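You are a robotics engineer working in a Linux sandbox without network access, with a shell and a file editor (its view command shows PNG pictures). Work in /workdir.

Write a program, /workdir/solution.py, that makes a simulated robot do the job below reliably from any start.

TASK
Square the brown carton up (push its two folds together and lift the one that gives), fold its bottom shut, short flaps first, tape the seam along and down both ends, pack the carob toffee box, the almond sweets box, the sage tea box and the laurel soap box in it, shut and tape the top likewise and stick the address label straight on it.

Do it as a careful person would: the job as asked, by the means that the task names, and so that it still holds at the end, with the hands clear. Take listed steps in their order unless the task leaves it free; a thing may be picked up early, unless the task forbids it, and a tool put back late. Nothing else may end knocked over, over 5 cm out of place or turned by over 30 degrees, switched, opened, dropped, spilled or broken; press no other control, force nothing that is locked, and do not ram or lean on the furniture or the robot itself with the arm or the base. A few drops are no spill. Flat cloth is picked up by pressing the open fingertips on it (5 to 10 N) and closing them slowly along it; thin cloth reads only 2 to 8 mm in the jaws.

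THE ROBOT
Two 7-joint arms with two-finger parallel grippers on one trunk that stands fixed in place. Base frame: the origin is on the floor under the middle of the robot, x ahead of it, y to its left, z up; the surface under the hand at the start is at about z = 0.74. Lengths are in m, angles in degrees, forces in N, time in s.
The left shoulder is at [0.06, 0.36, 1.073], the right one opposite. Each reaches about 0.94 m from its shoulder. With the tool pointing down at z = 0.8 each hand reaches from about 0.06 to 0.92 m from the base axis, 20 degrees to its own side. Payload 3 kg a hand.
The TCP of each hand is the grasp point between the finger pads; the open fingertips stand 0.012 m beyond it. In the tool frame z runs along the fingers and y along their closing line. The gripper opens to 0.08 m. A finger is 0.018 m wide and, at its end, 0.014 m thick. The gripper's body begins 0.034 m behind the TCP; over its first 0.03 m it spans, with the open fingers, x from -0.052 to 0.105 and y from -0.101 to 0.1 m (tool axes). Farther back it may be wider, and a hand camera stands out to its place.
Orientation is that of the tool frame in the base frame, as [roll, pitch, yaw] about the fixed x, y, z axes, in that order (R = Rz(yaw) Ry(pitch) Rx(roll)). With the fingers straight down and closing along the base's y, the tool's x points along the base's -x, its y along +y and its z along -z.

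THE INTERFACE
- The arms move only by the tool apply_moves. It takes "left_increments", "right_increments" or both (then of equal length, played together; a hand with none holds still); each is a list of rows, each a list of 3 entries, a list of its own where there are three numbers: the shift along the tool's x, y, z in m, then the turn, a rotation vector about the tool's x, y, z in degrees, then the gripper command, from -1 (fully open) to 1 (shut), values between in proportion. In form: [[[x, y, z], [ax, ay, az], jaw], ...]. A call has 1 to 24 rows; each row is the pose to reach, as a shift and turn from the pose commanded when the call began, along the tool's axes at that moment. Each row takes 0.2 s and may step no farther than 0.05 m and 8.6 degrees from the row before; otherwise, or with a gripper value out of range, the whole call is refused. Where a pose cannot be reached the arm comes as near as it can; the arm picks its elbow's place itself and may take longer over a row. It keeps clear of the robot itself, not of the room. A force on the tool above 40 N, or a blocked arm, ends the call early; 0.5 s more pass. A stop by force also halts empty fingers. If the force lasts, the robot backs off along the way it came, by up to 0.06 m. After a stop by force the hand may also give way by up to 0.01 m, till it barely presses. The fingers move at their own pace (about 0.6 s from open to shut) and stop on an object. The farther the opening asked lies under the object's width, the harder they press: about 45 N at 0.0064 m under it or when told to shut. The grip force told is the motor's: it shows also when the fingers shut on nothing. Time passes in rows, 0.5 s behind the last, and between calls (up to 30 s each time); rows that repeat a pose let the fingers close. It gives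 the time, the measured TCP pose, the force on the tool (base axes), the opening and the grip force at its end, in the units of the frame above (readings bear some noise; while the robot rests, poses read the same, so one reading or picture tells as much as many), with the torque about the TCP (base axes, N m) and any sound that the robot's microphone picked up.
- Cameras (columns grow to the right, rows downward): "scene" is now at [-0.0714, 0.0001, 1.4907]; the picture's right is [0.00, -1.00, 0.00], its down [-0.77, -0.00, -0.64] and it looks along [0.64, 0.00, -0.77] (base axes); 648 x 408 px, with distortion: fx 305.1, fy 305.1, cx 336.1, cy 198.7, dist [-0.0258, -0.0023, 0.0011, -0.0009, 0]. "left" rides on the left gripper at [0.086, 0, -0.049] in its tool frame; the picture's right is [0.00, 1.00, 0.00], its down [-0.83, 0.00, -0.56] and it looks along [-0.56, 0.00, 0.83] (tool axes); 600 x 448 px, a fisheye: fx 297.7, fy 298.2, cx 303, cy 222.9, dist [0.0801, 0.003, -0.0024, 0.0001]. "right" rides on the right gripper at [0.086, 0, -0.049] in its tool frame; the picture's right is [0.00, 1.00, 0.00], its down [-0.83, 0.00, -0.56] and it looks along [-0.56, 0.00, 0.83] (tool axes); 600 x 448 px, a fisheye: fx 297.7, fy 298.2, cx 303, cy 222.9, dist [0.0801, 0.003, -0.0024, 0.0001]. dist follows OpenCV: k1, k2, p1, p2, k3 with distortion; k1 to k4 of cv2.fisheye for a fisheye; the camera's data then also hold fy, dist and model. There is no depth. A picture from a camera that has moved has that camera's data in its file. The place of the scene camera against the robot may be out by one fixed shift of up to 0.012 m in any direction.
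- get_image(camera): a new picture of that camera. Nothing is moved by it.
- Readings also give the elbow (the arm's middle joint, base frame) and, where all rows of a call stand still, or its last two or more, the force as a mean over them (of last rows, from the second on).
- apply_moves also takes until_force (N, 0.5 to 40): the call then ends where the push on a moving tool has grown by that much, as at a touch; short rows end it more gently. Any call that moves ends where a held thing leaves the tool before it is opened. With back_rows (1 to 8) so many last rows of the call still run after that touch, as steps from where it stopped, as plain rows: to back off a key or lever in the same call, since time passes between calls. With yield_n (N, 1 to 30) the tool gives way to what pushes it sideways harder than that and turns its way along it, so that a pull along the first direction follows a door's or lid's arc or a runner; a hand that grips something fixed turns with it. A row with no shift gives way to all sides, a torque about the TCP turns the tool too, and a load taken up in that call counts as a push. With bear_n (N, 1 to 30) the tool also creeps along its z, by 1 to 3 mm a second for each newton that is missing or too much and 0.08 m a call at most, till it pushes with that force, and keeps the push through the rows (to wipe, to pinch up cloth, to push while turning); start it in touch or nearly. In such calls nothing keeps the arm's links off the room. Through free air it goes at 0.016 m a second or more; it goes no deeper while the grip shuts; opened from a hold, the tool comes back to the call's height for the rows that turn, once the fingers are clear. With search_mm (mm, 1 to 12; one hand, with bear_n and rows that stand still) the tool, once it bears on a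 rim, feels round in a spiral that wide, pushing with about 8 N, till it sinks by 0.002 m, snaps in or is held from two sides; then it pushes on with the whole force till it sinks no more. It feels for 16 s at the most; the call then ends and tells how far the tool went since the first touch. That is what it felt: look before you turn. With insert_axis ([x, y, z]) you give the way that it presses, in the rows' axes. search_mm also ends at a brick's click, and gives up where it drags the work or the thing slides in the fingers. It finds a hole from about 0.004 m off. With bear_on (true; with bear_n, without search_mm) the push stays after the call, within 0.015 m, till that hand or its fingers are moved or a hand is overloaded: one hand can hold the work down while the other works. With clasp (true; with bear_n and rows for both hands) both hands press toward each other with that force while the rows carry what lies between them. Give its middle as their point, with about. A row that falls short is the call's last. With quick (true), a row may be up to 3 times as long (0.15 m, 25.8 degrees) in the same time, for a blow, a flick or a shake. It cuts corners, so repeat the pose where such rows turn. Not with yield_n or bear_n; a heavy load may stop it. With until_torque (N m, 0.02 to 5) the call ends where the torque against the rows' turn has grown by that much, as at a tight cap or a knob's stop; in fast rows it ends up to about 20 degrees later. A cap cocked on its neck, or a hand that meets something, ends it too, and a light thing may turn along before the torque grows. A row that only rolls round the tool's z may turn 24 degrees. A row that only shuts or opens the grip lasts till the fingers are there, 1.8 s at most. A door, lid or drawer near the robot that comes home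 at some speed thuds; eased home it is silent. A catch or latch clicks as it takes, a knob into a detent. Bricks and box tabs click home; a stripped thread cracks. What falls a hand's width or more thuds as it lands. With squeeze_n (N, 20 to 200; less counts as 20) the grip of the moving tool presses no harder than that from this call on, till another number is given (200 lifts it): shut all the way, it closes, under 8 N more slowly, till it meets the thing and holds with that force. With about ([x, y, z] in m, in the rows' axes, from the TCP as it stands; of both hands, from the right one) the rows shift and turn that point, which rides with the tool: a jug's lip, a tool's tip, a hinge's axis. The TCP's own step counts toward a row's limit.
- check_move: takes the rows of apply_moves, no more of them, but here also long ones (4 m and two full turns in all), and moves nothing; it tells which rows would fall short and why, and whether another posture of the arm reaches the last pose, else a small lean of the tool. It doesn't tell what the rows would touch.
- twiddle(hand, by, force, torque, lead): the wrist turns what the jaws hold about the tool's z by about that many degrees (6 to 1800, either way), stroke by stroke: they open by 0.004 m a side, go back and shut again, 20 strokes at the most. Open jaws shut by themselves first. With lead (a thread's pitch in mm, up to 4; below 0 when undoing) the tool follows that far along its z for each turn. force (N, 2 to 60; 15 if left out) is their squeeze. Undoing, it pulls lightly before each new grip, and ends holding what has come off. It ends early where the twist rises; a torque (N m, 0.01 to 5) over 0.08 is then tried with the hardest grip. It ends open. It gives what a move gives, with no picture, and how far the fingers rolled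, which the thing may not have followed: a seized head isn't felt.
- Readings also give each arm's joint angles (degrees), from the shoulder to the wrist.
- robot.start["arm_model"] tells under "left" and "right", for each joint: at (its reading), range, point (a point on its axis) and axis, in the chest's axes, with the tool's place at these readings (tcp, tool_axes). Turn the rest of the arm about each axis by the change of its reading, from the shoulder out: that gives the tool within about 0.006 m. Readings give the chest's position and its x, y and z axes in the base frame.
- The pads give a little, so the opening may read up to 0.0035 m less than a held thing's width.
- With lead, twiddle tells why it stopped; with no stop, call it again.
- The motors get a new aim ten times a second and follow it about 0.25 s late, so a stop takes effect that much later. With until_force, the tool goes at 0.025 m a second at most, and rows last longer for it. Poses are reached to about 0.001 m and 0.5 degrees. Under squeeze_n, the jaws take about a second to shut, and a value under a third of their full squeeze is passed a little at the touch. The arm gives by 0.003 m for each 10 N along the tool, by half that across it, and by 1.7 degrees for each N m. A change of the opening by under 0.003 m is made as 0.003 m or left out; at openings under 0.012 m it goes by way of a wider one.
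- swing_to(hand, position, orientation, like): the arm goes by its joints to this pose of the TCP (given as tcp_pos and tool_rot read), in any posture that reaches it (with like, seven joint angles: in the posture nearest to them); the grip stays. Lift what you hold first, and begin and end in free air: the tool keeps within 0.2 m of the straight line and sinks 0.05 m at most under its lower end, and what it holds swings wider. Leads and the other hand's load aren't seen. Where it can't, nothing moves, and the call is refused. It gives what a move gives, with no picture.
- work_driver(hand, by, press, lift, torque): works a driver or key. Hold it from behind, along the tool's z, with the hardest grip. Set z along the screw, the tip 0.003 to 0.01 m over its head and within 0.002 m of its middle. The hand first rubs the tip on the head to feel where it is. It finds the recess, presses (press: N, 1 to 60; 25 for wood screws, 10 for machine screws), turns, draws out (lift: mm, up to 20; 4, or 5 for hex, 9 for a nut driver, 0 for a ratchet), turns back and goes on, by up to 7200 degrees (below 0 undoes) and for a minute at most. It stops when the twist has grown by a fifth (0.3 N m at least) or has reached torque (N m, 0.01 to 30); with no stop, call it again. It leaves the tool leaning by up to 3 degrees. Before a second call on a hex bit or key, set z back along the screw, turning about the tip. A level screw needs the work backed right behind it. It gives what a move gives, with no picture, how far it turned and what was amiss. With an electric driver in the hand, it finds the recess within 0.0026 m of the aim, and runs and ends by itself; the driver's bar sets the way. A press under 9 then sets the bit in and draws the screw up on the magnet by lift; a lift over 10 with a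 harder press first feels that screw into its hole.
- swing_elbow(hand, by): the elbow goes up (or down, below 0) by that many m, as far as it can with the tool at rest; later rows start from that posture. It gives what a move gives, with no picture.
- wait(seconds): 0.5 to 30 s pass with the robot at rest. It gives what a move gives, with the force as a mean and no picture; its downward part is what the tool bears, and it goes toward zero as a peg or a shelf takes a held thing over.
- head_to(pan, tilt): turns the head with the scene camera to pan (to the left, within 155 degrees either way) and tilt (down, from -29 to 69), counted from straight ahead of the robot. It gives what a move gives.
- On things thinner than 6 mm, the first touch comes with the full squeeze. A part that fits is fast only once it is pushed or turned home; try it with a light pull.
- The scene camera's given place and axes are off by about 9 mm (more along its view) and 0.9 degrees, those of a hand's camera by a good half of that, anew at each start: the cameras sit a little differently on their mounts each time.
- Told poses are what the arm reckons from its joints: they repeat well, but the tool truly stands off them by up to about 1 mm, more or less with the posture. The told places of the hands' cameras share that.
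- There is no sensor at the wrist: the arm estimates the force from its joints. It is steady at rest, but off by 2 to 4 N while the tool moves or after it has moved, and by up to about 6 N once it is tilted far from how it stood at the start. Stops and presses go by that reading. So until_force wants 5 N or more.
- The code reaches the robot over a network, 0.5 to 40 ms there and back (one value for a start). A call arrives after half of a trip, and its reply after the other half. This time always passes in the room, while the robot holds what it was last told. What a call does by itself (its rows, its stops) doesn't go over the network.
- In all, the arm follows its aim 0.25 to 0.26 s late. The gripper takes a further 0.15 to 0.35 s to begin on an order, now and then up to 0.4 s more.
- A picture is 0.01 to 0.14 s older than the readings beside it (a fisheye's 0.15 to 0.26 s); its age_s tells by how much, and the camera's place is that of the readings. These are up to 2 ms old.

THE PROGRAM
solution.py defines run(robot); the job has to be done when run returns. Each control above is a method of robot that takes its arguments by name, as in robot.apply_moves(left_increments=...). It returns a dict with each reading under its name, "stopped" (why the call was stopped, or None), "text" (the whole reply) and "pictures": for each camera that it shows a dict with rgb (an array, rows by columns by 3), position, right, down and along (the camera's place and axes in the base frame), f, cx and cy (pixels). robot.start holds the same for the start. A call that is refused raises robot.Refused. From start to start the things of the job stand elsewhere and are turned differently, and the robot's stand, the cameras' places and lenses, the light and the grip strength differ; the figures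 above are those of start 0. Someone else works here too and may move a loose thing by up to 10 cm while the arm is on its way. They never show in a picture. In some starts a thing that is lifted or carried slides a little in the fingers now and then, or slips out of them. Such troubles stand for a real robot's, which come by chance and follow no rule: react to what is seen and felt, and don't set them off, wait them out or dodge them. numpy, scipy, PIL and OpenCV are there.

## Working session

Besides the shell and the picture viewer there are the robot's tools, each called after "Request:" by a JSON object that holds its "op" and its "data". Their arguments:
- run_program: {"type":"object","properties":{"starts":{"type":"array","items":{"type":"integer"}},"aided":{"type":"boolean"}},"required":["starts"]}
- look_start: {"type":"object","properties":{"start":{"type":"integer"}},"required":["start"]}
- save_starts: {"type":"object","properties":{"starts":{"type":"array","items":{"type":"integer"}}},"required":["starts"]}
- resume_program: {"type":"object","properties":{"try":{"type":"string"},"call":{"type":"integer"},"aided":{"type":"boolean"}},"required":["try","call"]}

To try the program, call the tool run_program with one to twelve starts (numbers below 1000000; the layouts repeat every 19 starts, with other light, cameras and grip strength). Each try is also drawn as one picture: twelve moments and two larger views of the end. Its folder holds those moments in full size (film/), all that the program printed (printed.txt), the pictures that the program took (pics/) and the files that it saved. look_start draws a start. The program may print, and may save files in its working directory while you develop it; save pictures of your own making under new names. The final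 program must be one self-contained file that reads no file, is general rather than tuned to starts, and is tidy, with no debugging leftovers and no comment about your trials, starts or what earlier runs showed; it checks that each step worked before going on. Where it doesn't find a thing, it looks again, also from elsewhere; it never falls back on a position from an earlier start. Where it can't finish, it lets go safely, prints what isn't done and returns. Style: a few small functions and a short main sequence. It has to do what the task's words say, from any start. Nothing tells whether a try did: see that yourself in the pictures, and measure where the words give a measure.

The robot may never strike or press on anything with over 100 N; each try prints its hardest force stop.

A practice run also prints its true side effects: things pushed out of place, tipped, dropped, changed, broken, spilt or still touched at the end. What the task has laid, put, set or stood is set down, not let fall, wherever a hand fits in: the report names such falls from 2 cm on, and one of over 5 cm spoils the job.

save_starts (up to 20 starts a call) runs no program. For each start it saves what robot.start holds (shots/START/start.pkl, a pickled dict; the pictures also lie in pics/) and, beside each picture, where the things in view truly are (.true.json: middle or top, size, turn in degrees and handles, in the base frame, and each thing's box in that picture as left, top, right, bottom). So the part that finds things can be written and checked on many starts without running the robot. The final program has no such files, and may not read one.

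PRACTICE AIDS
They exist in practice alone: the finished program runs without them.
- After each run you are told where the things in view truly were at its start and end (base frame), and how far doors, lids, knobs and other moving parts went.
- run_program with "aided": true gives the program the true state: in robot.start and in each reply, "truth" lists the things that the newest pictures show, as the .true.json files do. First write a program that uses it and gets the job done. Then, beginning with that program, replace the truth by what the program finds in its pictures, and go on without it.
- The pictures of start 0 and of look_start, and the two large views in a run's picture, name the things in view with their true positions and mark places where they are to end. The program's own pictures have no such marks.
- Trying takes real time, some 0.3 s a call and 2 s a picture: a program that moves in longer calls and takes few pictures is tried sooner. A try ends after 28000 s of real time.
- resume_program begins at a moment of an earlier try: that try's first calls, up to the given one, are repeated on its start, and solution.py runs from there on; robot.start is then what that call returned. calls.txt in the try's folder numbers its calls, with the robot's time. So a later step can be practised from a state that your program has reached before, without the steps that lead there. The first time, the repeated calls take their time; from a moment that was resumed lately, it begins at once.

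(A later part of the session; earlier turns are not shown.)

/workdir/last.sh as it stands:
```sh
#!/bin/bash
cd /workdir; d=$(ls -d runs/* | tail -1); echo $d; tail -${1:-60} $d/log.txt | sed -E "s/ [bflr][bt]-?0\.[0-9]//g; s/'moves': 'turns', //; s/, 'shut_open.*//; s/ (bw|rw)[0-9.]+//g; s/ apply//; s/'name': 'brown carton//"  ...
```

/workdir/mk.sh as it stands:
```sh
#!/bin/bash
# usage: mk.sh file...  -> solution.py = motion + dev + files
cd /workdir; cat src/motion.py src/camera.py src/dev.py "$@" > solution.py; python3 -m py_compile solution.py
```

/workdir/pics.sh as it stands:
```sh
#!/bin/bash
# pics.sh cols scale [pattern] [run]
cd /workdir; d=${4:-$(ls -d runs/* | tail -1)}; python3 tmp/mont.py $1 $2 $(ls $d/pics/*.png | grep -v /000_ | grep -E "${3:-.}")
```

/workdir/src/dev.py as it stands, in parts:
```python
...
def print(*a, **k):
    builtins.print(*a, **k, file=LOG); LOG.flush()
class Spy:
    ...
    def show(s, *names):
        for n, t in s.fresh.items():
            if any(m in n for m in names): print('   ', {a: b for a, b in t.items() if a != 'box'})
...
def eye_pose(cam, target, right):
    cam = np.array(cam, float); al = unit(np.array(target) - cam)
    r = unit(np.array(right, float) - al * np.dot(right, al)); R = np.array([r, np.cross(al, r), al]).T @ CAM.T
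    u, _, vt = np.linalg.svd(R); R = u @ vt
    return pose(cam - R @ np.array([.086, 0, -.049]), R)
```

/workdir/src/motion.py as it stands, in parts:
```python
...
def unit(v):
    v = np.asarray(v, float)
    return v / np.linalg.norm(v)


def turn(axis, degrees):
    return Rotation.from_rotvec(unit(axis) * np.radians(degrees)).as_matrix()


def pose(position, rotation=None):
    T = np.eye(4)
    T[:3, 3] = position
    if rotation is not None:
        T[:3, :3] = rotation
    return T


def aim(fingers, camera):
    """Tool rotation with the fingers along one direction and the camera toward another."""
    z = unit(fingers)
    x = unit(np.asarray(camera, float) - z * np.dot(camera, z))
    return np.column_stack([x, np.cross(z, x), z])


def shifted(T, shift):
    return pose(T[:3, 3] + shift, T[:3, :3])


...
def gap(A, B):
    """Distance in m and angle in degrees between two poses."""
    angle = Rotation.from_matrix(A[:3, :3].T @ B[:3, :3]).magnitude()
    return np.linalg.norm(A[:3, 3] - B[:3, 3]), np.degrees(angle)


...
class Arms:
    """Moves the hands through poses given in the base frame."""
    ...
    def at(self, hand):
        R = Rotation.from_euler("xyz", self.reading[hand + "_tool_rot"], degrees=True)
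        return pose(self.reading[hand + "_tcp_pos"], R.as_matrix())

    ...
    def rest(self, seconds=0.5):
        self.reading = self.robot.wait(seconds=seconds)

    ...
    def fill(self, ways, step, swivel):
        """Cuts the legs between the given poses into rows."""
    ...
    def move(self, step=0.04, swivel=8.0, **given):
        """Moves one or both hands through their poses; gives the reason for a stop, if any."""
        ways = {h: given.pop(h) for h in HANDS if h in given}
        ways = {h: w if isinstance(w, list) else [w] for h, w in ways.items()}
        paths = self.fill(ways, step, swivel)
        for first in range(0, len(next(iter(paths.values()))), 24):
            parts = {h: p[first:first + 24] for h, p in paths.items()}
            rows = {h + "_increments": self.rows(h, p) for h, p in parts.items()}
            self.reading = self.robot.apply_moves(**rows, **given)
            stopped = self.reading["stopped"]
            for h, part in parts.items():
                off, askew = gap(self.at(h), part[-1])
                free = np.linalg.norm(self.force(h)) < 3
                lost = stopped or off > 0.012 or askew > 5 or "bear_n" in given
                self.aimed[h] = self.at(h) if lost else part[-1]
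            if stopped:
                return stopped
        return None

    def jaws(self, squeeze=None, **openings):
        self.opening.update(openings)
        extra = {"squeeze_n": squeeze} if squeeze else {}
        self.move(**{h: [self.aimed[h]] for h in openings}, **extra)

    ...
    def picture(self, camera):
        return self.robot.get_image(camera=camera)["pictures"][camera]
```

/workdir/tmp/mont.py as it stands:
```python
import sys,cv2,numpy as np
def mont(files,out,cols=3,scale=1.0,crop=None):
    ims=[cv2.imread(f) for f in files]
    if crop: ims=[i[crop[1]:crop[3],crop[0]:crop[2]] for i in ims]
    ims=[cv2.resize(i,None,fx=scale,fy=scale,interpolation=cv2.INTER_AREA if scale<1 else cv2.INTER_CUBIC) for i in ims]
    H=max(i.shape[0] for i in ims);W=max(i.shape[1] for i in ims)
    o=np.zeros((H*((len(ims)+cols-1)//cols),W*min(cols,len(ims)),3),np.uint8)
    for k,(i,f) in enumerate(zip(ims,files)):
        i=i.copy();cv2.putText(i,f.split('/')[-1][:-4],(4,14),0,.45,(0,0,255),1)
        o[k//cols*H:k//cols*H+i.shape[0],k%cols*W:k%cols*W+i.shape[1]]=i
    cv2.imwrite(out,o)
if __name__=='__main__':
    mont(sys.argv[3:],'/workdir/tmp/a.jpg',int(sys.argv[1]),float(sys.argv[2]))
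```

View /workdir/tmp/b.jpg

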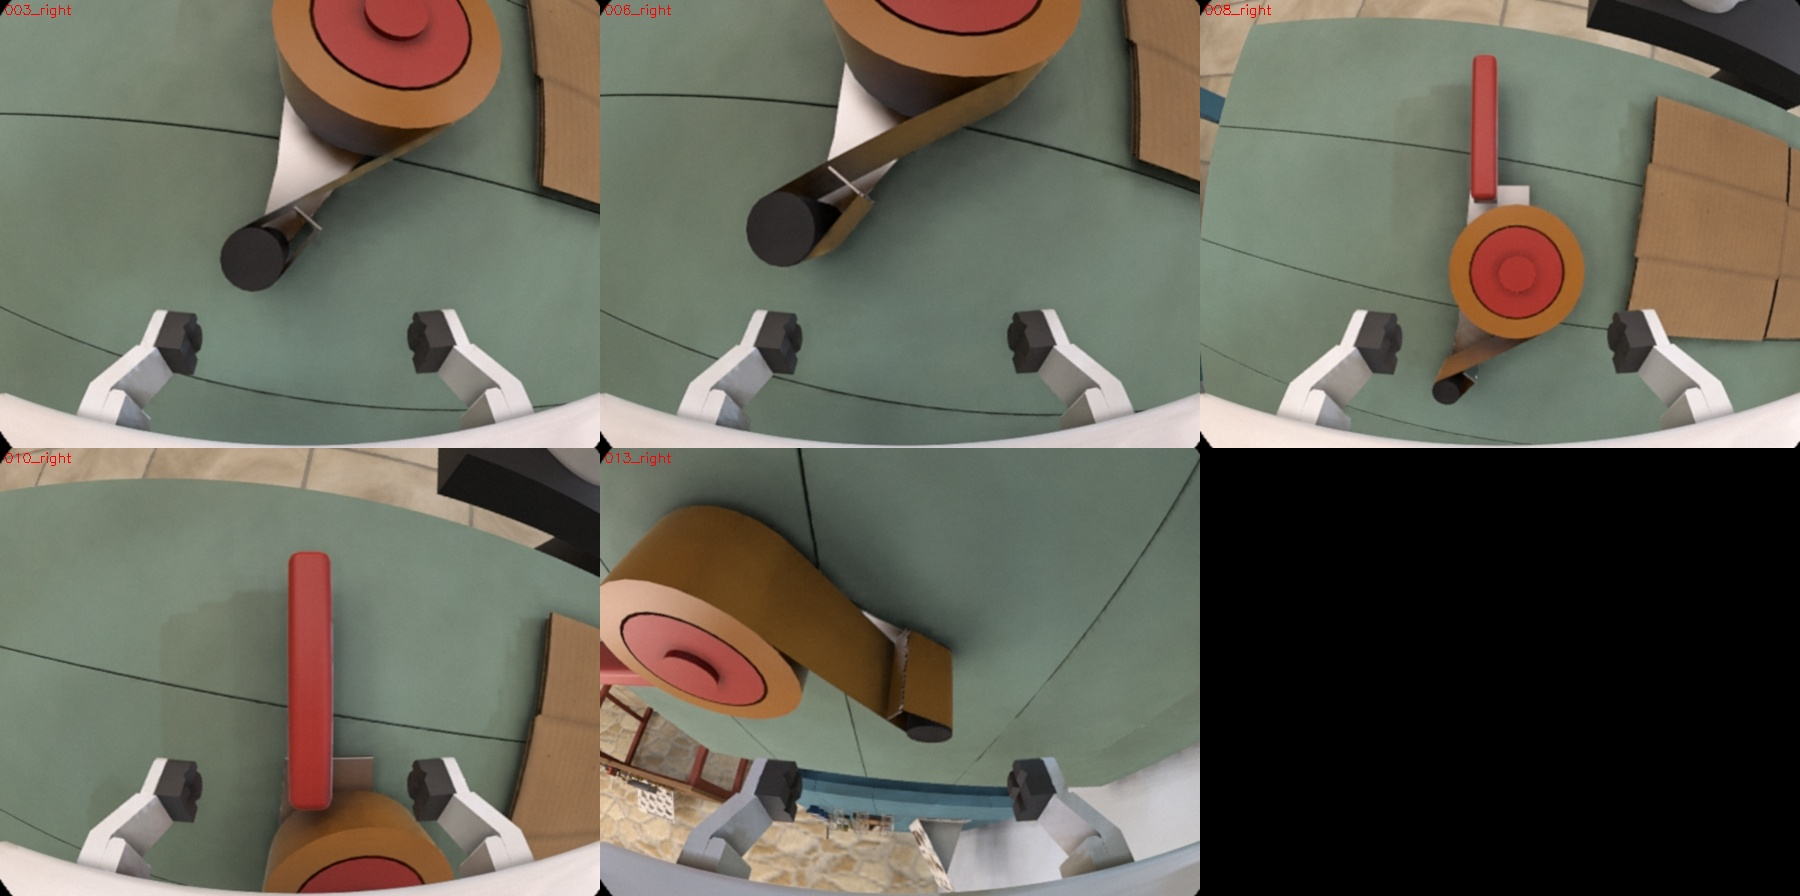

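View /workdir/tmp/a.jpg

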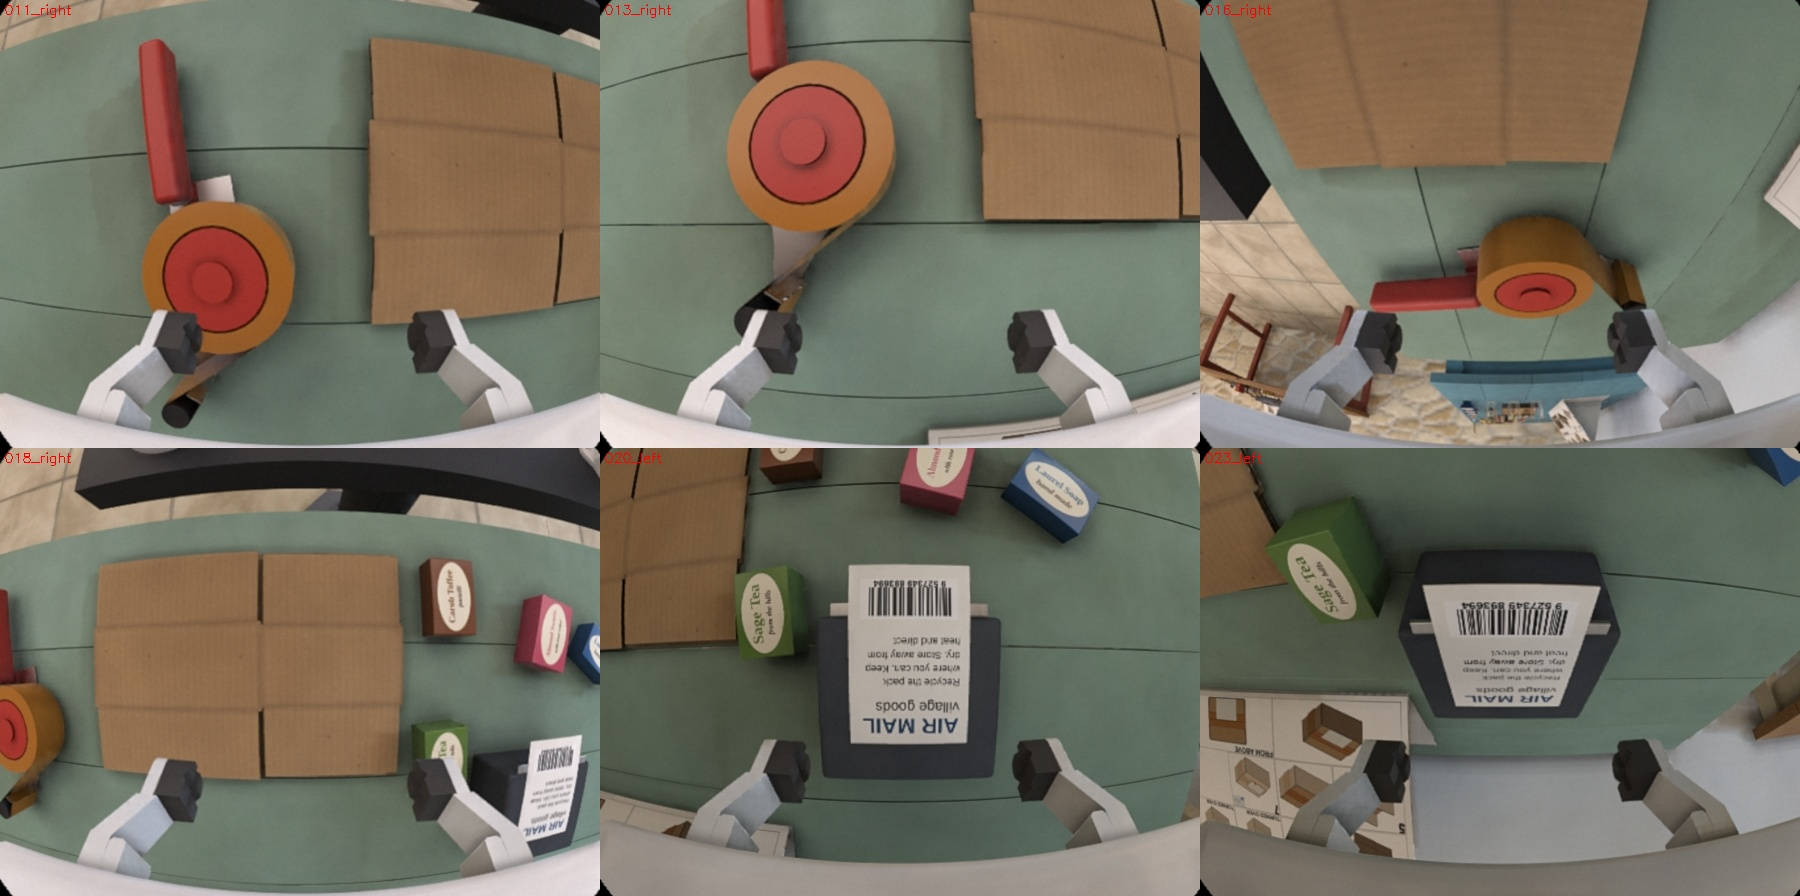

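```bash
cd /workdir && cat runs/013_start2/log.txt | cut -c1-400; cat runs/013_start2/calls.txt | cut -c1-200 | tail -8; python3 - <<'E'
import json,pickle
for t in json.load(open('shots/2/pics/000_scene.true.json'))['things']:
    if 'flap' not in t['name']: print(t)
s=pickle.load(open('shots/2/start.pkl','rb'))
import pprint
pprint.pprint(s['arm_model'],width=200,compact=True)
print(s['left_joint angles'],s['right_joint angles'])
E
```

```text
#1 1s wait L[0.636 0.219 1.053] F[-0.1 0.4 0.1] w80 R[0.510 -0.387 1.012] F[0.1 -0.1 0.1] w80 bb0.0 bt0.0 bw178.0 ft0.0 lt0.0 lw2.0
#2 4s apply R[0.620 -0.555 0.810] F[-0.1 -1.2 1.7] w80 q[-10 47 -6 86 -10 78 -21] bb0.0 bt0.0 bw178.0 ft0.0 lt0.0
#3 pic right bb0.0 bt0.0 bw178.0 rb-0.0 rt-0.0 rw2.0
#4 6s apply R[0.627 -0.534 0.790] F[0.4 -2.0 0.8] w80 q[-9 49 -6 86 -9 78 -19] bb0.0 bt0.0 bw178.0 rb-0.0 rt-0.0 rw2.0
#5 pic right bb0.0 bt0.0 bw178.0 rb-0.0 rt-0.0 rw2.0
#6 8s apply R[0.487 -0.549 0.930] F[1.4 -1.5 0.5] w80 q[-10 15 -9 120 -14 77 -22] bb0.0 bt0.0 bw178.0 ft0.0 rb-0.0 rt-0.0 rw2.0
#7 pic right bb0.0 bt0.0 bw178.0 ft0.0 rb-0.0 rt-0.0 rw2.0
#8 10s apply R[0.401 -0.584 0.830] F[0.2 -1.1 1.6] w80 q[-14 18 -12 135 -19 58 -22] bb0.0 bt0.0 bw178.0 fb0.0 rb-0.0 rt-0.0 rw2.0
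#9 pic right bb0.0 bt0.0 bw178.0 fb0.0 ft0.0 rb-0.0 rw2.0
#10 14s apply R[0.581 -0.539 0.837] F[0.3 0.0 2.1] w80 q[3 24 -19 127 -30 31 98] bb0.0 bt0.0 bw178.0 ft0.0 rb-0.0 rw2.0
#11 pic right bb0.0 bt0.0 bw178.0 ft0.0 lt0.0 lw2.0
#12 19s apply R[0.581 -0.560 0.901] F[1.4 -0.1 0.7] w80 q[41 99 -100 99 75 114 119] bb0.0 bt0.0 bw178.0 ft0.0 lt0.0 right hand out of reach, approached as far as the arm can: row 15 (row 15: joint 2, 7 at its end (1 is at the shoulder); short by 
Traceback (most recent call last):
  File "solution.py", line 239, in run
    main(spy)
    ~~~~^^^^^
  File "solution.py", line 258, in main
    a.move(right=[shifted(a.aimed['right'],Z*.05),shifted(T,Z*.08),T]); a.picture('right')
    ~~~~~~^^^^^^^^^^^^^^^^^^^^^^^^^^^^^^^^^^^^^^^^^^^^^^^^^^^^^^^^^^^^
  File "solution.py", line 120, in move
    self.reading = self.robot.apply_moves(**rows, **given)
                   ~~~~~~~~~~~~~~~~~~~~~~^^^^^^^^^^^^^^^^^
  File "solution.py", line 216, in call
    o = getattr(s.r, name)(**k); s.n += 1; s.take(o)
Refused: row 1 steps farther than a row can; nothing moved

END 12
5 5.6 s get_image
6 8.3 s apply_moves
7 8.4 s get_image
8 10.3 s apply_moves
9 10.3 s get_image
10 14.5 s apply_moves
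11 14.6 s get_image
12 18.9 s apply_moves
{'name': 'brown carton', 'centre': [0.405, -0.175, 0.742], 'size': [0.2, 0.091, 0.004], 'yaw': -90.0, 'tilt': 0, 'foot_top_z': [0.74, 0.743]}
{'name': 'carob toffee box', 'centre': [0.333, -0.025, 0.756], 'size': [0.08, 0.05, 0.032], 'yaw': -179.0, 'tilt': 0, 'foot_top_z': [0.74, 0.772], 'box': [318, 214, 341, 247]}
{'name': 'brown carton inside', 'top': [0.365, -0.175, 0.818], 'size': [0.188, 0.138], 'yaw': -90.0}
{'name': 'almond sweets box', 'centre': [0.368, 0.108, 0.758], 'size': [0.08, 0.052, 0.036], 'yaw': 166.0, 'tilt': 0, 'foot_top_z': [0.74, 0.776], 'box': [265, 206, 293, 240]}
{'name': 'sage tea box', 'centre': [0.503, -0.034, 0.76], 'size': [0.07, 0.048, 0.04], 'yaw': -175.0, 'tilt': 0, 'foot_top_z': [0.74, 0.78], 'box': [317, 166, 338, 194]}
{'name': 'laurel soap box', 'centre': [0.39, 0.211, 0.755], 'size': [0.075, 0.05, 0.03], 'yaw': 57.0, 'tilt': 0, 'foot_top_z': [0.74, 0.77], 'box': [225, 205, 260, 235]}
{'name': 'address label', 'centre': [0.535, 0.08, 0.815], 'size': [0.076, 0.114, 0.0], 'yaw': -90.0, 'tilt': 0, 'foot_top_z': [0.814, 0.816], 'box': [273, 147, 301, 178]}
{'name': 'brown carton back wall', 'centre': [0.405, -0.325, 0.751], 'moves': 'turns', 'axis': [-1.0, 0.0, 0.0], 'pivot': [0.405, -0.425, 0.749], 'now': 178.0, 'shut_open': [90.0, 0.0], 'box': [393, 185, 469, 216]}
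{'name': 'red tape gun', 'centre': [0.444, -0.556, 0.769], 'size': [0.307, 0.125, 0.058], 'yaw': 10.0, 'tilt': 0, 'foot_top_z': [0.74, 0.798], 'handles': [[0.355, -0.589, 0.769]], 'box': [472, 135, 547, 223]}
{'name': 'label feeder', 'centre': [0.561, 0.08, 0.777], 'size': [0.12, 0.118, 0.075], 'yaw': -90.0, 'tilt': 0, 'foot_top_z': [0.74, 0.815], 'box': [266, 141, 310, 186]}
{'name': 'brown carton left wall', 'centre': [0.405, -0.15, 0.748], 'moves': 'turns', 'axis': [-1.0, 0.0, 0.0], 'pivot': [0.405, -0.225, 0.749], 'now': 2.0, 'shut_open': [90.0, 0.0], 'box': [342, 191, 400, 221]}
{'name': 'leaflet', 'centre': [0.809, -0.25, 0.873], 'size': [0.42, 0.193, 0.265], 'yaw': -90.0, 'tilt': 0, 'foot_top_z': [0.74, 1.005], 'box': [317, 32, 450, 137]}
{'left': {'at': [9.58, 8.63, 4.35, 110.32, -0.74, 61.1, 14.25],
          'axis': [[0.0, 0.0, -1.0], [0.1664, 0.9861, 0.0], [-0.1479, 0.025, -0.9887], [0.2399, 0.9707, -0.0114], [-0.8484, 0.2153, 0.4837], [0.2459, 0.9693, -0.0001], [0.0004, 0.0, 1.0]],
          'point': [[0.06, 0.36, 0.0], [0.06, 0.36, 0.0], [0.1067, 0.3521, 0.3124], [0.1859, 0.3324, 0.3001], [0.5506, 0.241, 0.1866], [0.5506, 0.241, 0.1866], [0.6359, 0.2193, 0.0795]],
          'range': [[-164.0, 164.0], [-99.0, 99.0], [-164.0, 164.0], [6.0, 174.0], [-164.0, 164.0], [-33.0, 179.0], [-209.0, 119.0]],
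          'slides': [False, False, False, False, False, False, False],
          'tcp': [0.6358, 0.2193, -0.0205],
          'tool_axes': [[-1.0, -0.0002, 0.0004], [-0.0002, 1.0, 0.0], [-0.0004, 0.0, -1.0]]},
 'right': {'at': [-3.07, -12.2, -0.32, 141.63, -0.08, 50.57, -3.35],
           'axis': [[0.0, 0.0, 1.0], [0.0535, 0.9986, 0.0], [-0.2111, 0.0113, 0.9774], [0.0589, 0.9983, 0.0012], [0.7711, -0.0448, -0.6351], [0.058, 0.9983, 0.0], [0.0001, 0.0, -1.0]],
           'point': [[0.06, -0.36, 0.0], [0.06, -0.36, 0.0], [-0.0067, -0.3564, 0.3089], [0.0738, -0.3612, 0.3263], [0.4222, -0.3816, 0.1462], [0.4222, -0.3816, 0.1462], [0.5101, -0.3867, 0.0392]],
           'range': [[-164.0, 164.0], [-99.0, 99.0], [-164.0, 164.0], [6.0, 174.0], [-164.0, 164.0], [-33.0, 179.0], [-209.0, 119.0]],
           'slides': [False, False, False, False, False, False, False],
           'tcp': [0.5101, -0.3867, -0.0608],
           'tool_axes': [[-1.0, -0.0004, -0.0001], [-0.0004, 1.0, 0.0], [0.0001, 0.0, -1.0]]}}
[9.6, 8.6, 4.4, 110.3, -0.7, 61.1, 14.2] [-3.1, -12.2, -0.3, 141.6, -0.1, 50.6, -3.3]
```

```bash
cd /workdir && python3 - <<'E'
import re
s=open('src/motion.py').read()
old=s[s.index('        paths = self.fill(ways, step, swivel)\n        for first'):s.index('    def jaws(')]
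new='''        paths = self.fill(ways, step, swivel)
        for first in range(0, len(next(iter(paths.values()))), 24):
            parts = {h: p[first:first + 24] for h, p in paths.items()}
            rows = {h + "_increments": self.rows(h, p) for h, p in parts.items()}
            self.reading = self.robot.apply_moves(**rows, **given)
            stopped = self.reading["stopped"]
            for h, part in parts.items():
                off, askew = gap(self.at(h), part[-1])
                if not stopped and "bear_n" not in given and (off > 0.015 or askew > 6):
                    stopped = "fell short"
                self.aimed[h] = self.at(h) if stopped or "bear_n" in given else part[-1]
            if stopped:
                return stopped
        return None

'''
s=s.replace(old,new)
open('src/motion.py','w').write(s)
E
cat > exp/e4.py <<'E'
ROLLER=np.array([.142,-.049,0])
GRIP=pose([-.075,-.017,.0],aim(-Z,-X))
def gun_hand(p,s,alpha):
    al=np.radians(alpha); xg=-Z*np.cos(al)-s*np.sin(al); yg=-s*np.cos(al)+Z*np.sin(al)
    R=np.column_stack([xg,yg,np.cross(xg,yg)])
    return pose(p-R@ROLLER,R)@GRIP
def main(r):
    a=Arms(r); r.verbose=2
    G=pose([.444,-.556,.769],turn(Z,10))
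    T=G@GRIP
    a.move(right=[shifted(T,Z*.1),T],left=eye_pose([.60,-.05,.95],[.44,-.32,.78],[-1,0,0]))
    a.jaws(right=0)
    a.rest(1); print(a.reading['text'][-900:])
    a.move(right=shifted(T,Z*.1),step=.02); a.rest(1); r.show('gun')
    a.picture('scene')
    s=unit([-1,1,0]); p=np.array([.47,-.36,.75+.0115])
    a.move(right=[shifted(T,Z*.25),gun_hand(p+Z*.08,s,20)]); a.rest(1); r.show('gun'); print(a.reading['text'][-900:])
    a.picture('scene'); a.picture('left')
    a.move(right=gun_hand(p+Z*.01,s,20))
    a.move(right=gun_hand(p-Z*.01,s,20),until_force=5,step=.002); r.show('gun')
    a.picture('left')
E
./mk.sh exp/e4.py
```

```text
(no output)
```

Request:
{"op": "run_program", "data": {"starts": [2], "aided": true}}

```text
start 2: the program ran to its end; ended at 24 s after 14 calls; force stops 0; side effects: pp gun is still touched; pp label feed is still touched; picture: runs/014_start2/film.png
truly, at the start (base frame, m): brown carton middle [0.405, -0.175, 0.742], turned -90.0 degrees; carob toffee box middle [0.333, -0.025, 0.756], turned -179.0 degrees; brown carton inside top [0.365, -0.175, 0.818], turned -90.0 degrees; almond sweets box middle [0.368, 0.108, 0.758], turned 166.0 degrees; sage tea box middle [0.503, -0.034, 0.76], turned -175.0 degrees; laurel soap box middle [0.39, 0.211, 0.755], turned 57.0 degrees; address label middle [0.535, 0.08, 0.815], turned -90.0 degrees; brown carton back top flap middle [0.489, -0.325, 0.751], turned to 0.0 degrees (shut 90.0, open 0.0); brown carton back wall middle [0.405, -0.325, 0.751], turned to 178.0 degrees (shut 90.0, open 0.0); red tape gun middle [0.444, -0.556, 0.769], turned 10.0 degrees; label feeder middle [0.561, 0.08, 0.777], turned -90.0 degrees; brown carton back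 bottom flap middle [0.321, -0.325, 0.751], turned to 0.0 degrees (shut 90.0, open 0.0); brown carton front top flap middle [0.489, -0.175, 0.742], turned to 0.0 degrees (shut 90.0, open 0.0); brown carton left top flap middle [0.485, -0.15, 0.748], turned to 0.0 degrees (shut 90.0, open 0.0); brown carton left wall middle [0.405, -0.15, 0.748], turned to 2.0 degrees (shut 90.0, open 0.0); leaflet middle [0.809, -0.25, 0.873], turned -90.0 degrees
truly, at the end (base frame, m): carob toffee box middle [0.333, -0.025, 0.756], turned -179.0 degrees; brown carton inside top [0.365, -0.175, 0.818], turned -90.0 degrees; almond sweets box middle [0.368, 0.108, 0.758], turned 166.0 degrees; sage tea box middle [0.503, -0.034, 0.76], turned -175.0 degrees; laurel soap box middle [0.39, 0.211, 0.755], turned 57.0 degrees; address label middle [0.535, 0.08, 0.815], turned -90.0 degrees; red tape gun middle [0.502, -0.319, 0.915], turned 23.0 degrees; brown carton left top flap middle [0.485, -0.15, 0.748], turned to 0.0 degrees (shut 90.0, open 0.0); brown carton front top flap middle [0.489, -0.175, 0.742], turned to 0.0 degrees (shut 90.0, open 0.0); label feeder middle [0.561, 0.08, 0.777], turned -90.0 degrees; brown carton left wall middle [0.405, -0.15, 0.748], turned to 2.0 degrees (shut 90.0, open 0.0); brown carton back wall middle [0.405, -0.325, 0.751], turned to 178.0 degrees (shut 90.0, open 0.0); brown carton back top flap middle [0.489, -0.325, 0.751], turned to 0.0 degrees (shut 90.0, open 0.0); brown carton back bottom flap middle [0.321, -0.325, 0.751], turned to 0.0 degrees (shut 90.0, open 0.0); brown carton left bottom flap middle [0.325, -0.15, 0.748], turned to 0.0 degrees (shut 90.0, open 0.0); brown carton front bottom flap middle [0.321, -0.175, 0.742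], turned to 0.0 degrees (shut 90.0, open 0.0)
truly, parts that move: brown carton back top flap turns from 90 (shut) to 0 (open) degrees: 0 at the start, 0 to 0 on the way, 0 at the end; brown carton back wall turns from 90 (shut) to 0 (open) degrees: 178 at the start, 178 to 178 on the way, 178 at the end; brown carton back bottom flap turns from 90 (shut) to 0 (open) degrees: 0 at the start, 0 to 0 on the way, 0 at the end; brown carton front top flap turns from 90 (shut) to 0 (open) degrees: 0 at the start, 0 to 0 on the way, 0 at the end; brown carton left top flap turns from 90 (shut) to 0 (open) degrees: 0 at the start, 0 to 0 on the way, 0 at the end; brown carton left wall turns from 90 (shut) to 0 (open) degrees: 2 at the start, 2 to 2 on the way, 2 at the end; brown carton left bottom flap turns from 90 (shut) to 0 (open) degrees: 0 at the start, 0 to 0 on the way, 0 at the end; brown carton front bottom flap turns from 90 (shut) to 0 (open) degrees: 0 at the start, 0 to 0 on the way, 0 at the end
```

```bash
cd /workdir && W=330 ./last.sh 70; ./pics.sh 2 1.3
```

```text
runs/014_start2
#1 1s wait L[0.636 0.219 1.053] F[-0.1 0.4 0.1] w80 R[0.510 -0.387 1.012] F[0.2 -0.2 0.2] w80 lw2.0
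#2 5s L[0.561 -0.094 0.872] F[-0.1 -0.6 0.6] w80 q[4 56 25 94 79 79 49] R[0.373 -0.586 0.769] F[-0.4 0.2 0.6] w80 q[-22 18 -8 155 23 7 -63] lw2.0 the left wrist leant on something, up to 9 N
#3 7s R[0.372 -0.585 0.769] F[-0.4 0.1 1.9] w22 q[-22 18 -8 156 23 7 -62] lw2.0 the left wrist leant on something, up to 8 N
#4 8s wait L[0.561 -0.094 0.872] F[-0.1 -0.6 0.5] w80 q[4 56 25 94 79 79 49] R[0.373 -0.586 0.769] F[0.3 -1.0 0.0] w22 q[-22 18 -8 155 23 7 -62] lw2.0 the left wrist leant on something, up to 8 N
t: 8.3
left_tcp_pos: [0.5608, -0.0938, 0.8717]
left_tool_rot: [71.1, -75.2, -3.4]
left_force: [-0.1, -0.6, 0.5]
left_mean force: [-0.15, -0.59, 0.55]
left_torque: [0.19, 0.4, 0.01]
left_gripper_width: 0.0801
left_gripper_force: 0.1
left_joint angles: [4.4, 56.1, 24.6, 93.6, 79.0, 78.7, 48.7]
left_elbow: [0.3602, 0.3018, 1.1869]
right_tcp_pos: [0.3727, -0.5855, 0.769]
right_tool_rot: [180.0, 0.1, -170.2]
right_force: [0.3, -1.0, 0.0]
right_mean force: [-0.36, 0.51, 0.79]
right_torque: [0.06, 0.33, 0.06]
right_gripper_width: 0.022
right_gripper_force: 31.3
right_joint angles: [-22.1, 18.3, -8.5, 155.4, 22.6, 7.0, -62.4]
right_elbow: [0.2188, -0.4379, 1.3471]
the left wrist leant on something, up to 8 N
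chest position: [0.0, -0.0, 1.073]
chest axes: [[1.0, 0.0, 0.0001], [0.0, 1.0, 0.0], [-0.0001, 0.0, 1.0]]
head pan, tilt: [-6.4, 54.9]
#5 11s R[0.374 -0.586 0.869] F[-1.6 0.6 -2.7] w22 q[-12 -3 -24 159 -3 24 -43] lw2.0 the left wrist leant on something, up to 11 N
#6 12s wait L[0.561 -0.094 0.872] F[-0.2 -0.6 0.6] w80 q[4 56 25 94 79 79 49] R[0.374 -0.586 0.869] F[-0.7 0.2 -4.0] w22 q[-12 -3 -24 159 -3 24 -44] lw2.0 the left wrist leant on something, up to 9 N
    {'name': 'red tape gun', 'centre': [0.439, -0.557, 0.833], 'size': [0.307, 0.125, 0.058], 'yaw': 10.0, 'tilt': 27, 'foot_top_z': [0.737, 0.928], 'handles': [[0.361, -0.588, 0.875]]}
#7 pic scene lw2.0
#8 18s R[0.438 -0.329 1.057] F[0.3 0.8 -3.8] w22 q[-2 -31 -20 172 106 67 12] lw2.0 the left wrist leant on something, up to 18 N
#9 20s wait L[0.560 -0.094 0.872] F[0.6 -0.1 0.6] w80 q[4 56 25 94 79 79 49] R[0.439 -0.329 1.057] F[0.2 0.9 -3.7] w22 q[-2 -31 -20 172 106 67 12] lw2.0 the left wrist leant on something, up to 9 N
    {'name': 'red tape gun', 'centre': [0.502, -0.318, 1.006], 'size': [0.307, 0.125, 0.058], 'yaw': 23.0, 'tilt': 128, 'foot_top_z': [0.857, 1.154], 'handles': [[0.43, -0.332, 1.067]]}
t: 19.6
left_tcp_pos: [0.5605, -0.094, 0.8717]
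left_tool_rot: [71.3, -75.2, -3.5]
left_force: [0.6, -0.1, 0.6]
left_mean force: [0.61, -0.14, 0.56]
left_torque: [0.17, 0.42, -0.04]
left_gripper_width: 0.0801
left_gripper_force: 0.0
left_joint angles: [4.4, 56.0, 24.6, 93.7, 79.0, 78.6, 48.6]
left_elbow: [0.3602, 0.3018, 1.1869]
right_tcp_pos: [0.4385, -0.3288, 1.0566]
right_tool_rot: [90.5, -70.1, 134.4]
right_force: [0.2, 0.9, -3.7]
right_mean force: [0.32, 0.79, -3.79]
right_torque: [-0.09, 0.35, -0.15]
right_gripper_width: 0.022
right_gripper_force: 31.0
right_joint angles: [-2.3, -30.8, -19.9, 172.1, 105.5, 67.2, 11.9]
right_elbow: [-0.0358, -0.384, 1.384]
the left wrist leant on something, up to 9 N
chest position: [0.0, -0.0, 1.073]
chest axes: [[1.0, 0.0, 0.0001], [0.0, 1.0, 0.0], [-0.0001, 0.0, 1.0]]
head pan, tilt: [-6.4, 54.9]
#10 pic scene lw2.0
#11 pic left lw2.0
#12 21s R[0.438 -0.329 0.986] F[-0.4 2.0 -2.5] w22 q[-1 -12 -24 170 108 78 -2] lw2.0 the left wrist leant on something, up to 21 N
#13 24s R[0.439 -0.329 0.966] F[0.1 2.1 -3.5] w22 q[-0 -7 -25 169 109 82 -5] lw2.0 the left wrist leant on something, up to 9 N
    {'name': 'red tape gun', 'centre': [0.502, -0.318, 0.915], 'size': [0.307, 0.125, 0.058], 'yaw': 23.0, 'tilt': 127, 'foot_top_z': [0.766, 1.064], 'handles': [[0.43, -0.332, 0.976]]}
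#14 pic left lw2.0
END 14
```

View /workdir/tmp/a.jpg

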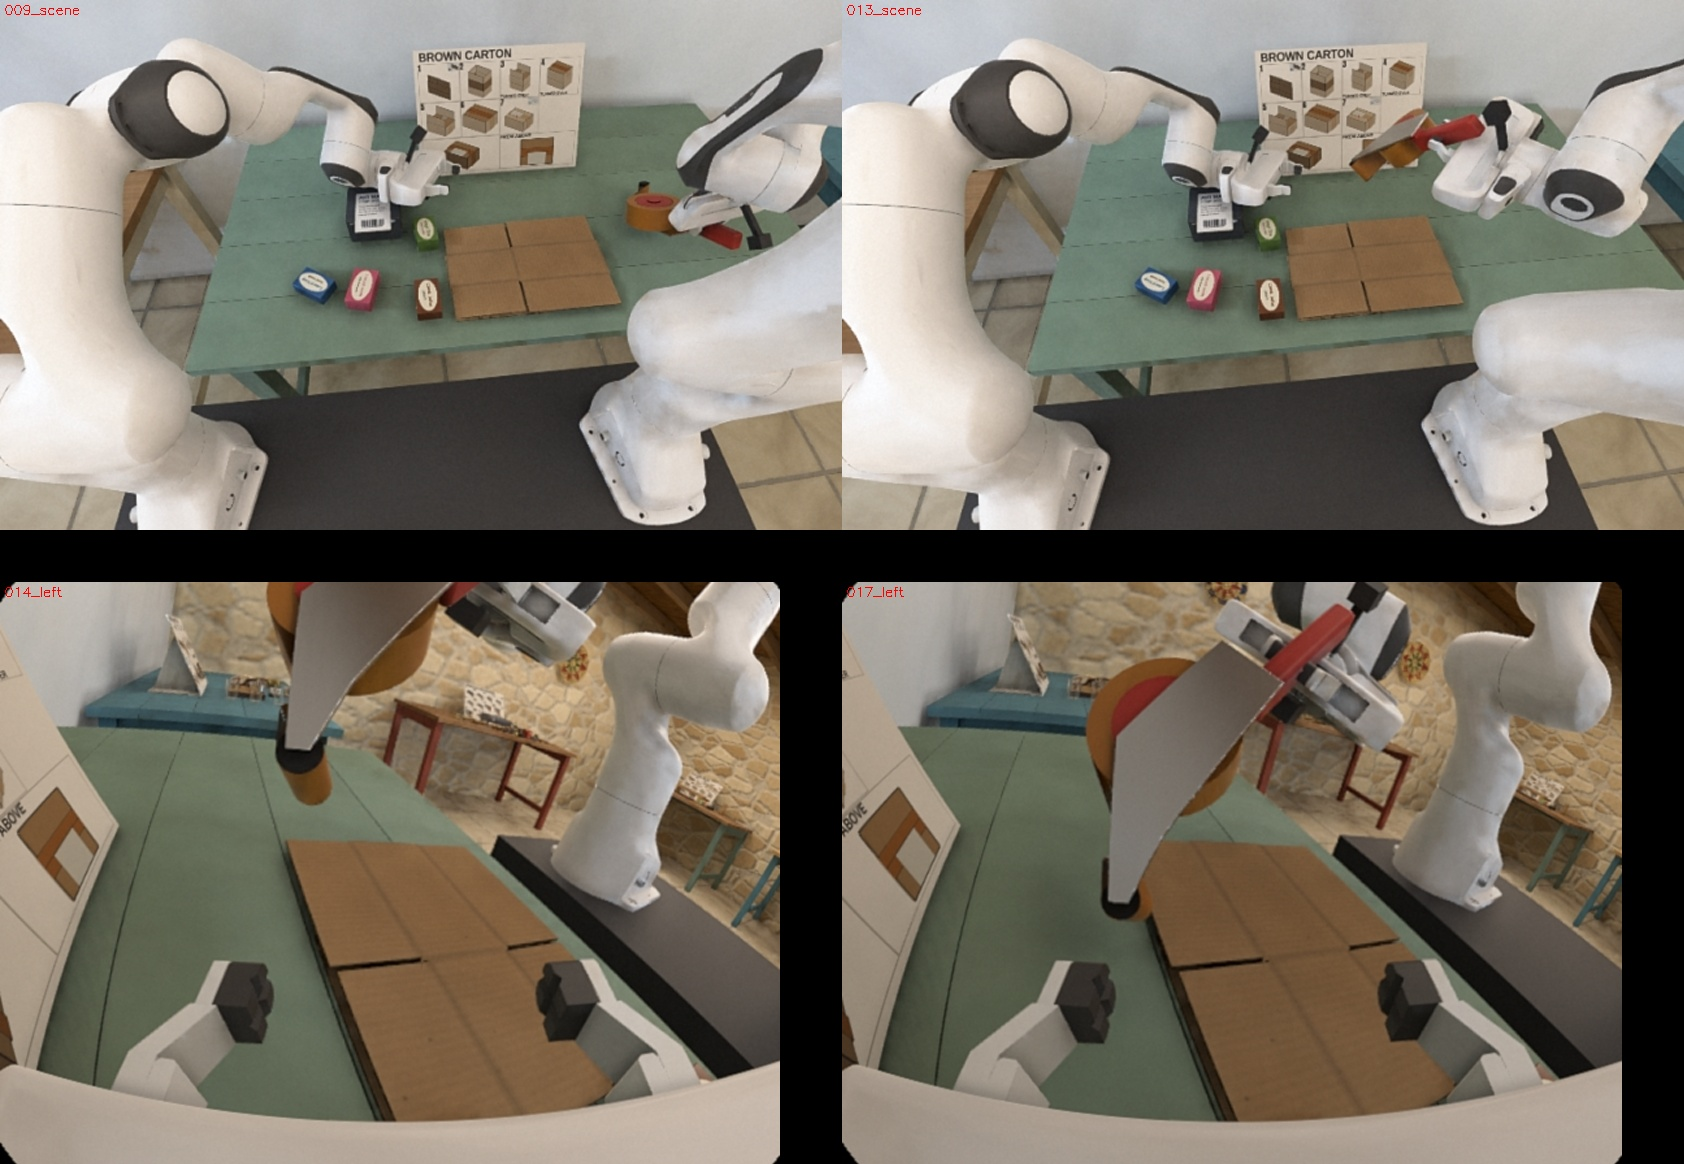

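```bash
cd /workdir && cat > exp/e4.py <<'E'
ROLLER=np.array([.142,-.049,0])
GRIP=pose([-.075,-.017,-.010],aim(-Z,-X))
def gun_hand(p,s,alpha):
    al=np.radians(alpha); xg=-Z*np.cos(al)-s*np.sin(al); yg=-s*np.cos(al)+Z*np.sin(al)
    R=np.column_stack([xg,yg,np.cross(xg,yg)])
    return pose(p-R@ROLLER,R)@GRIP
def main(r):
    a=Arms(r); r.verbose=2
    G=pose([.444,-.556,.769],turn(Z,10))
    T=G@GRIP
    a.opening['right']=.05
    a.move(right=[shifted(T,Z*.1),shifted(T,Z*.02)],left=pose([.40,-.05,.95],aim(-Z,Y)))
    a.move(right=T,step=.005,left=pose([.42,-.14,.85],aim([0,-.5,-.87],Y)));r.show('gun')
    a.jaws(right=0)
    a.rest(1);r.show('gun')
    a.move(right=shifted(T,Z*.1),step=.02); a.rest(1); r.show('gun')
    a.picture('scene')
    s=-X; p=np.array([.50,-.33,.753+.0115])
    a.move(right=[shifted(T,Z*.25),gun_hand(p+Z*.08,s,20)]); a.rest(1); r.show('gun')
    a.picture('scene'); a.picture('left')
    a.move(right=gun_hand(p+Z*.01,s,20))
    a.move(right=gun_hand(p-Z*.01,s,20),until_force=5,step=.002); r.show('gun')
    a.picture('left')
E
./mk.sh exp/e4.py
```

```text
(no output)
```

Request:
{"op": "run_program", "data": {"starts": [2], "aided": true}}

```text
start 2: the program ran to its end; ended at 27 s after 16 calls; force stops 0; side effects: pp gun is still touched; picture: runs/015_start2/film.png
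truly, at the start (base frame, m): brown carton middle [0.405, -0.175, 0.742], turned -90.0 degrees; carob toffee box middle [0.333, -0.025, 0.756], turned -179.0 degrees; brown carton inside top [0.365, -0.175, 0.818], turned -90.0 degrees; almond sweets box middle [0.368, 0.108, 0.758], turned 166.0 degrees; sage tea box middle [0.503, -0.034, 0.76], turned -175.0 degrees; laurel soap box middle [0.39, 0.211, 0.755], turned 57.0 degrees; address label middle [0.535, 0.08, 0.815], turned -90.0 degrees; brown carton back top flap middle [0.489, -0.325, 0.751], turned to 0.0 degrees (shut 90.0, open 0.0); brown carton back wall middle [0.405, -0.325, 0.751], turned to 178.0 degrees (shut 90.0, open 0.0); red tape gun middle [0.444, -0.556, 0.769], turned 10.0 degrees; label feeder middle [0.561, 0.08, 0.777], turned -90.0 degrees; brown carton back bottom flap middle [0.321, -0.325, 0.751], turned to 0.0 degrees (shut 90.0, open 0.0); brown carton front top flap middle [0.489, -0.175, 0.742], turned to 0.0 degrees (shut 90.0, open 0.0); brown carton left top flap middle [0.485, -0.15, 0.748], turned to 0.0 degrees (shut 90.0, open 0.0); brown carton left wall middle [0.405, -0.15, 0.748], turned to 2.0 degrees (shut 90.0, open 0.0); leaflet middle [0.809, -0.25, 0.873], turned -90.0 degrees
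truly, at the end (base frame, m): brown carton middle [0.405, -0.175, 0.742], turned -90.0 degrees; carob toffee box middle [0.333, -0.025, 0.756], turned -179.0 degrees; brown carton inside top [0.365, -0.175, 0.818], turned -90.0 degrees; almond sweets box middle [0.368, 0.108, 0.758], turned 166.0 degrees; sage tea box middle [0.503, -0.034, 0.76], turned -175.0 degrees; laurel soap box middle [0.39, 0.211, 0.755], turned 57.0 degrees; address label middle [0.535, 0.08, 0.815], turned -90.0 degrees; brown carton left wall middle [0.405, -0.15, 0.748], turned to 2.0 degrees (shut 90.0, open 0.0); red tape gun middle [0.495, -0.277, 0.91], turned 64.0 degrees; brown carton left top flap middle [0.485, -0.15, 0.748], turned to 0.0 degrees (shut 90.0, open 0.0); brown carton front top flap middle [0.489, -0.175, 0.742], turned to 0.0 degrees (shut 90.0, open 0.0); brown carton left bottom flap middle [0.325, -0.15, 0.748], turned to 0.0 degrees (shut 90.0, open 0.0); brown carton front bottom flap middle [0.321, -0.175, 0.742], turned to 0.0 degrees (shut 90.0, open 0.0); brown carton back wall middle [0.405, -0.325, 0.751], turned to 178.0 degrees (shut 90.0, open 0.0); brown carton back top flap middle [0.489, -0.325, 0.751], turned to 0.0 degrees (shut 90.0, open 0.0); brown carton back bottom flap middle [0.321, -0.325, 0.751], turned to 0.0 degrees (shut 90.0, open 0.0)
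truly, parts that move: brown carton back top flap turns from 90 (shut) to 0 (open) degrees: 0 at the start, 0 to 0 on the way, 0 at the end; brown carton back wall turns from 90 (shut) to 0 (open) degrees: 178 at the start, 178 to 178 on the way, 178 at the end; brown carton back bottom flap turns from 90 (shut) to 0 (open) degrees: 0 at the start, 0 to 0 on the way, 0 at the end; brown carton front top flap turns from 90 (shut) to 0 (open) degrees: 0 at the start, 0 to 0 on the way, 0 at the end; brown carton left top flap turns from 90 (shut) to 0 (open) degrees: 0 at the start, 0 to 0 on the way, 0 at the end; brown carton left wall turns from 90 (shut) to 0 (open) degrees: 2 at the start, 2 to 2 on the way, 2 at the end; brown carton left bottom flap turns from 90 (shut) to 0 (open) degrees: 0 at the start, 0 to 0 on the way, 0 at the end; brown carton front bottom flap turns from 90 (shut) to 0 (open) degrees: 0 at the start, 0 to 0 on the way, 0 at the end
```

```bash
cd /workdir && W=250 ./last.sh 70; ./pics.sh 2 1.2
```

```text
runs/015_start2
#1 1s wait L[0.636 0.219 1.053] F[-0.1 0.4 0.2] w80 R[0.510 -0.387 1.012] F[0.2 0.0 0.1] w80 lw2.0
#2 4s L[0.400 -0.050 0.950] F[-2.5 1.8 1.7] w80 q[26 8 24 129 -4 44 -37] R[0.373 -0.586 0.779] F[0.3 0.0 1.4] w50 q[-20 16 -11 156 20 9 -60] lw2.0
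#3 10s L[0.417 -0.127 0.865] F[0.4 3.0 2.1] w80 q[18 28 35 129 11 9 -54] R[0.373 -0.586 0.762] F[-0.1 -0.2 0.9] w50 q[-24 20 -7 155 22 6 -62] lw2.0
#4 11s L[0.420 -0.140 0.851] F[0.5 1.0 2.9] w80 q[14 34 39 128 11 4 -57] R[0.373 -0.586 0.759] F[-0.2 0.3 1.2] w50 q[-24 20 -6 155 22 6 -62] lw2.0
    {'name': 'red tape gun', 'centre': [0.444, -0.556, 0.769], 'size': [0.307, 0.125, 0.058], 'yaw': 10.0, 'tilt': 0, 'foot_top_z': [0.74, 0.798], 'handles': [[0.355, -0.589, 0.769]]}
#5 12s R[0.373 -0.586 0.759] F[-0.1 0.2 1.7] w22 q[-24 20 -6 155 22 6 -62] lw2.0
#6 14s wait L[0.420 -0.140 0.851] F[0.5 1.0 3.0] w80 q[14 34 39 128 12 4 -57] R[0.373 -0.586 0.759] F[1.0 0.0 0.4] w22 q[-24 20 -7 155 22 6 -62] lw2.0
    {'name': 'red tape gun', 'centre': [0.444, -0.556, 0.769], 'size': [0.307, 0.125, 0.058], 'yaw': 10.0, 'tilt': 0, 'foot_top_z': [0.74, 0.798], 'handles': [[0.355, -0.589, 0.769]]}
#7 15s R[0.372 -0.586 0.859] F[0.3 0.7 -3.2] w34 q[-13 -1 -23 159 -2 22 -44] lw2.0
#8 17s wait L[0.420 -0.140 0.850] F[2.0 1.1 2.3] w80 q[14 34 39 128 11 4 -57] R[0.373 -0.586 0.860] F[-0.9 0.6 -1.9] w22 q[-13 -1 -23 159 -2 22 -45] lw2.0
    {'name': 'red tape gun', 'centre': [0.443, -0.556, 0.829], 'size': [0.307, 0.125, 0.058], 'yaw': 10.0, 'tilt': 25, 'foot_top_z': [0.737, 0.921], 'handles': [[0.363, -0.588, 0.869]]}
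#9 pic scene lw2.0
#10 21s R[0.456 -0.321 1.059] F[0.9 1.0 -3.5] w22 q[-8 1 -18 142 69 105 15] lw2.0
#11 23s wait L[0.420 -0.140 0.850] F[0.2 2.7 2.4] w80 q[14 34 39 128 11 4 -57] R[0.456 -0.321 1.059] F[0.2 0.8 -3.9] w22 q[-8 1 -18 142 69 106 14] lw2.0
    {'name': 'red tape gun', 'centre': [0.496, -0.277, 1.0], 'size': [0.307, 0.125, 0.058], 'yaw': 64.0, 'tilt': 122, 'foot_top_z': [0.845, 1.156], 'handles': [[0.453, -0.33, 1.067]]}
#12 pic scene lw2.0
#13 pic left lw2.0
#14 24s R[0.456 -0.320 0.990] F[0.9 0.8 -3.2] w22 q[-8 12 -17 141 69 104 5] lw2.0
#15 27s R[0.456 -0.320 0.969] F[1.6 0.0 -3.5] w22 q[-8 15 -17 140 69 104 3] lw2.0
    {'name': 'red tape gun', 'centre': [0.495, -0.277, 0.91], 'size': [0.307, 0.125, 0.058], 'yaw': 64.0, 'tilt': 122, 'foot_top_z': [0.755, 1.066], 'handles': [[0.453, -0.33, 0.977]]}
#16 pic left lw2.0
END 16
```

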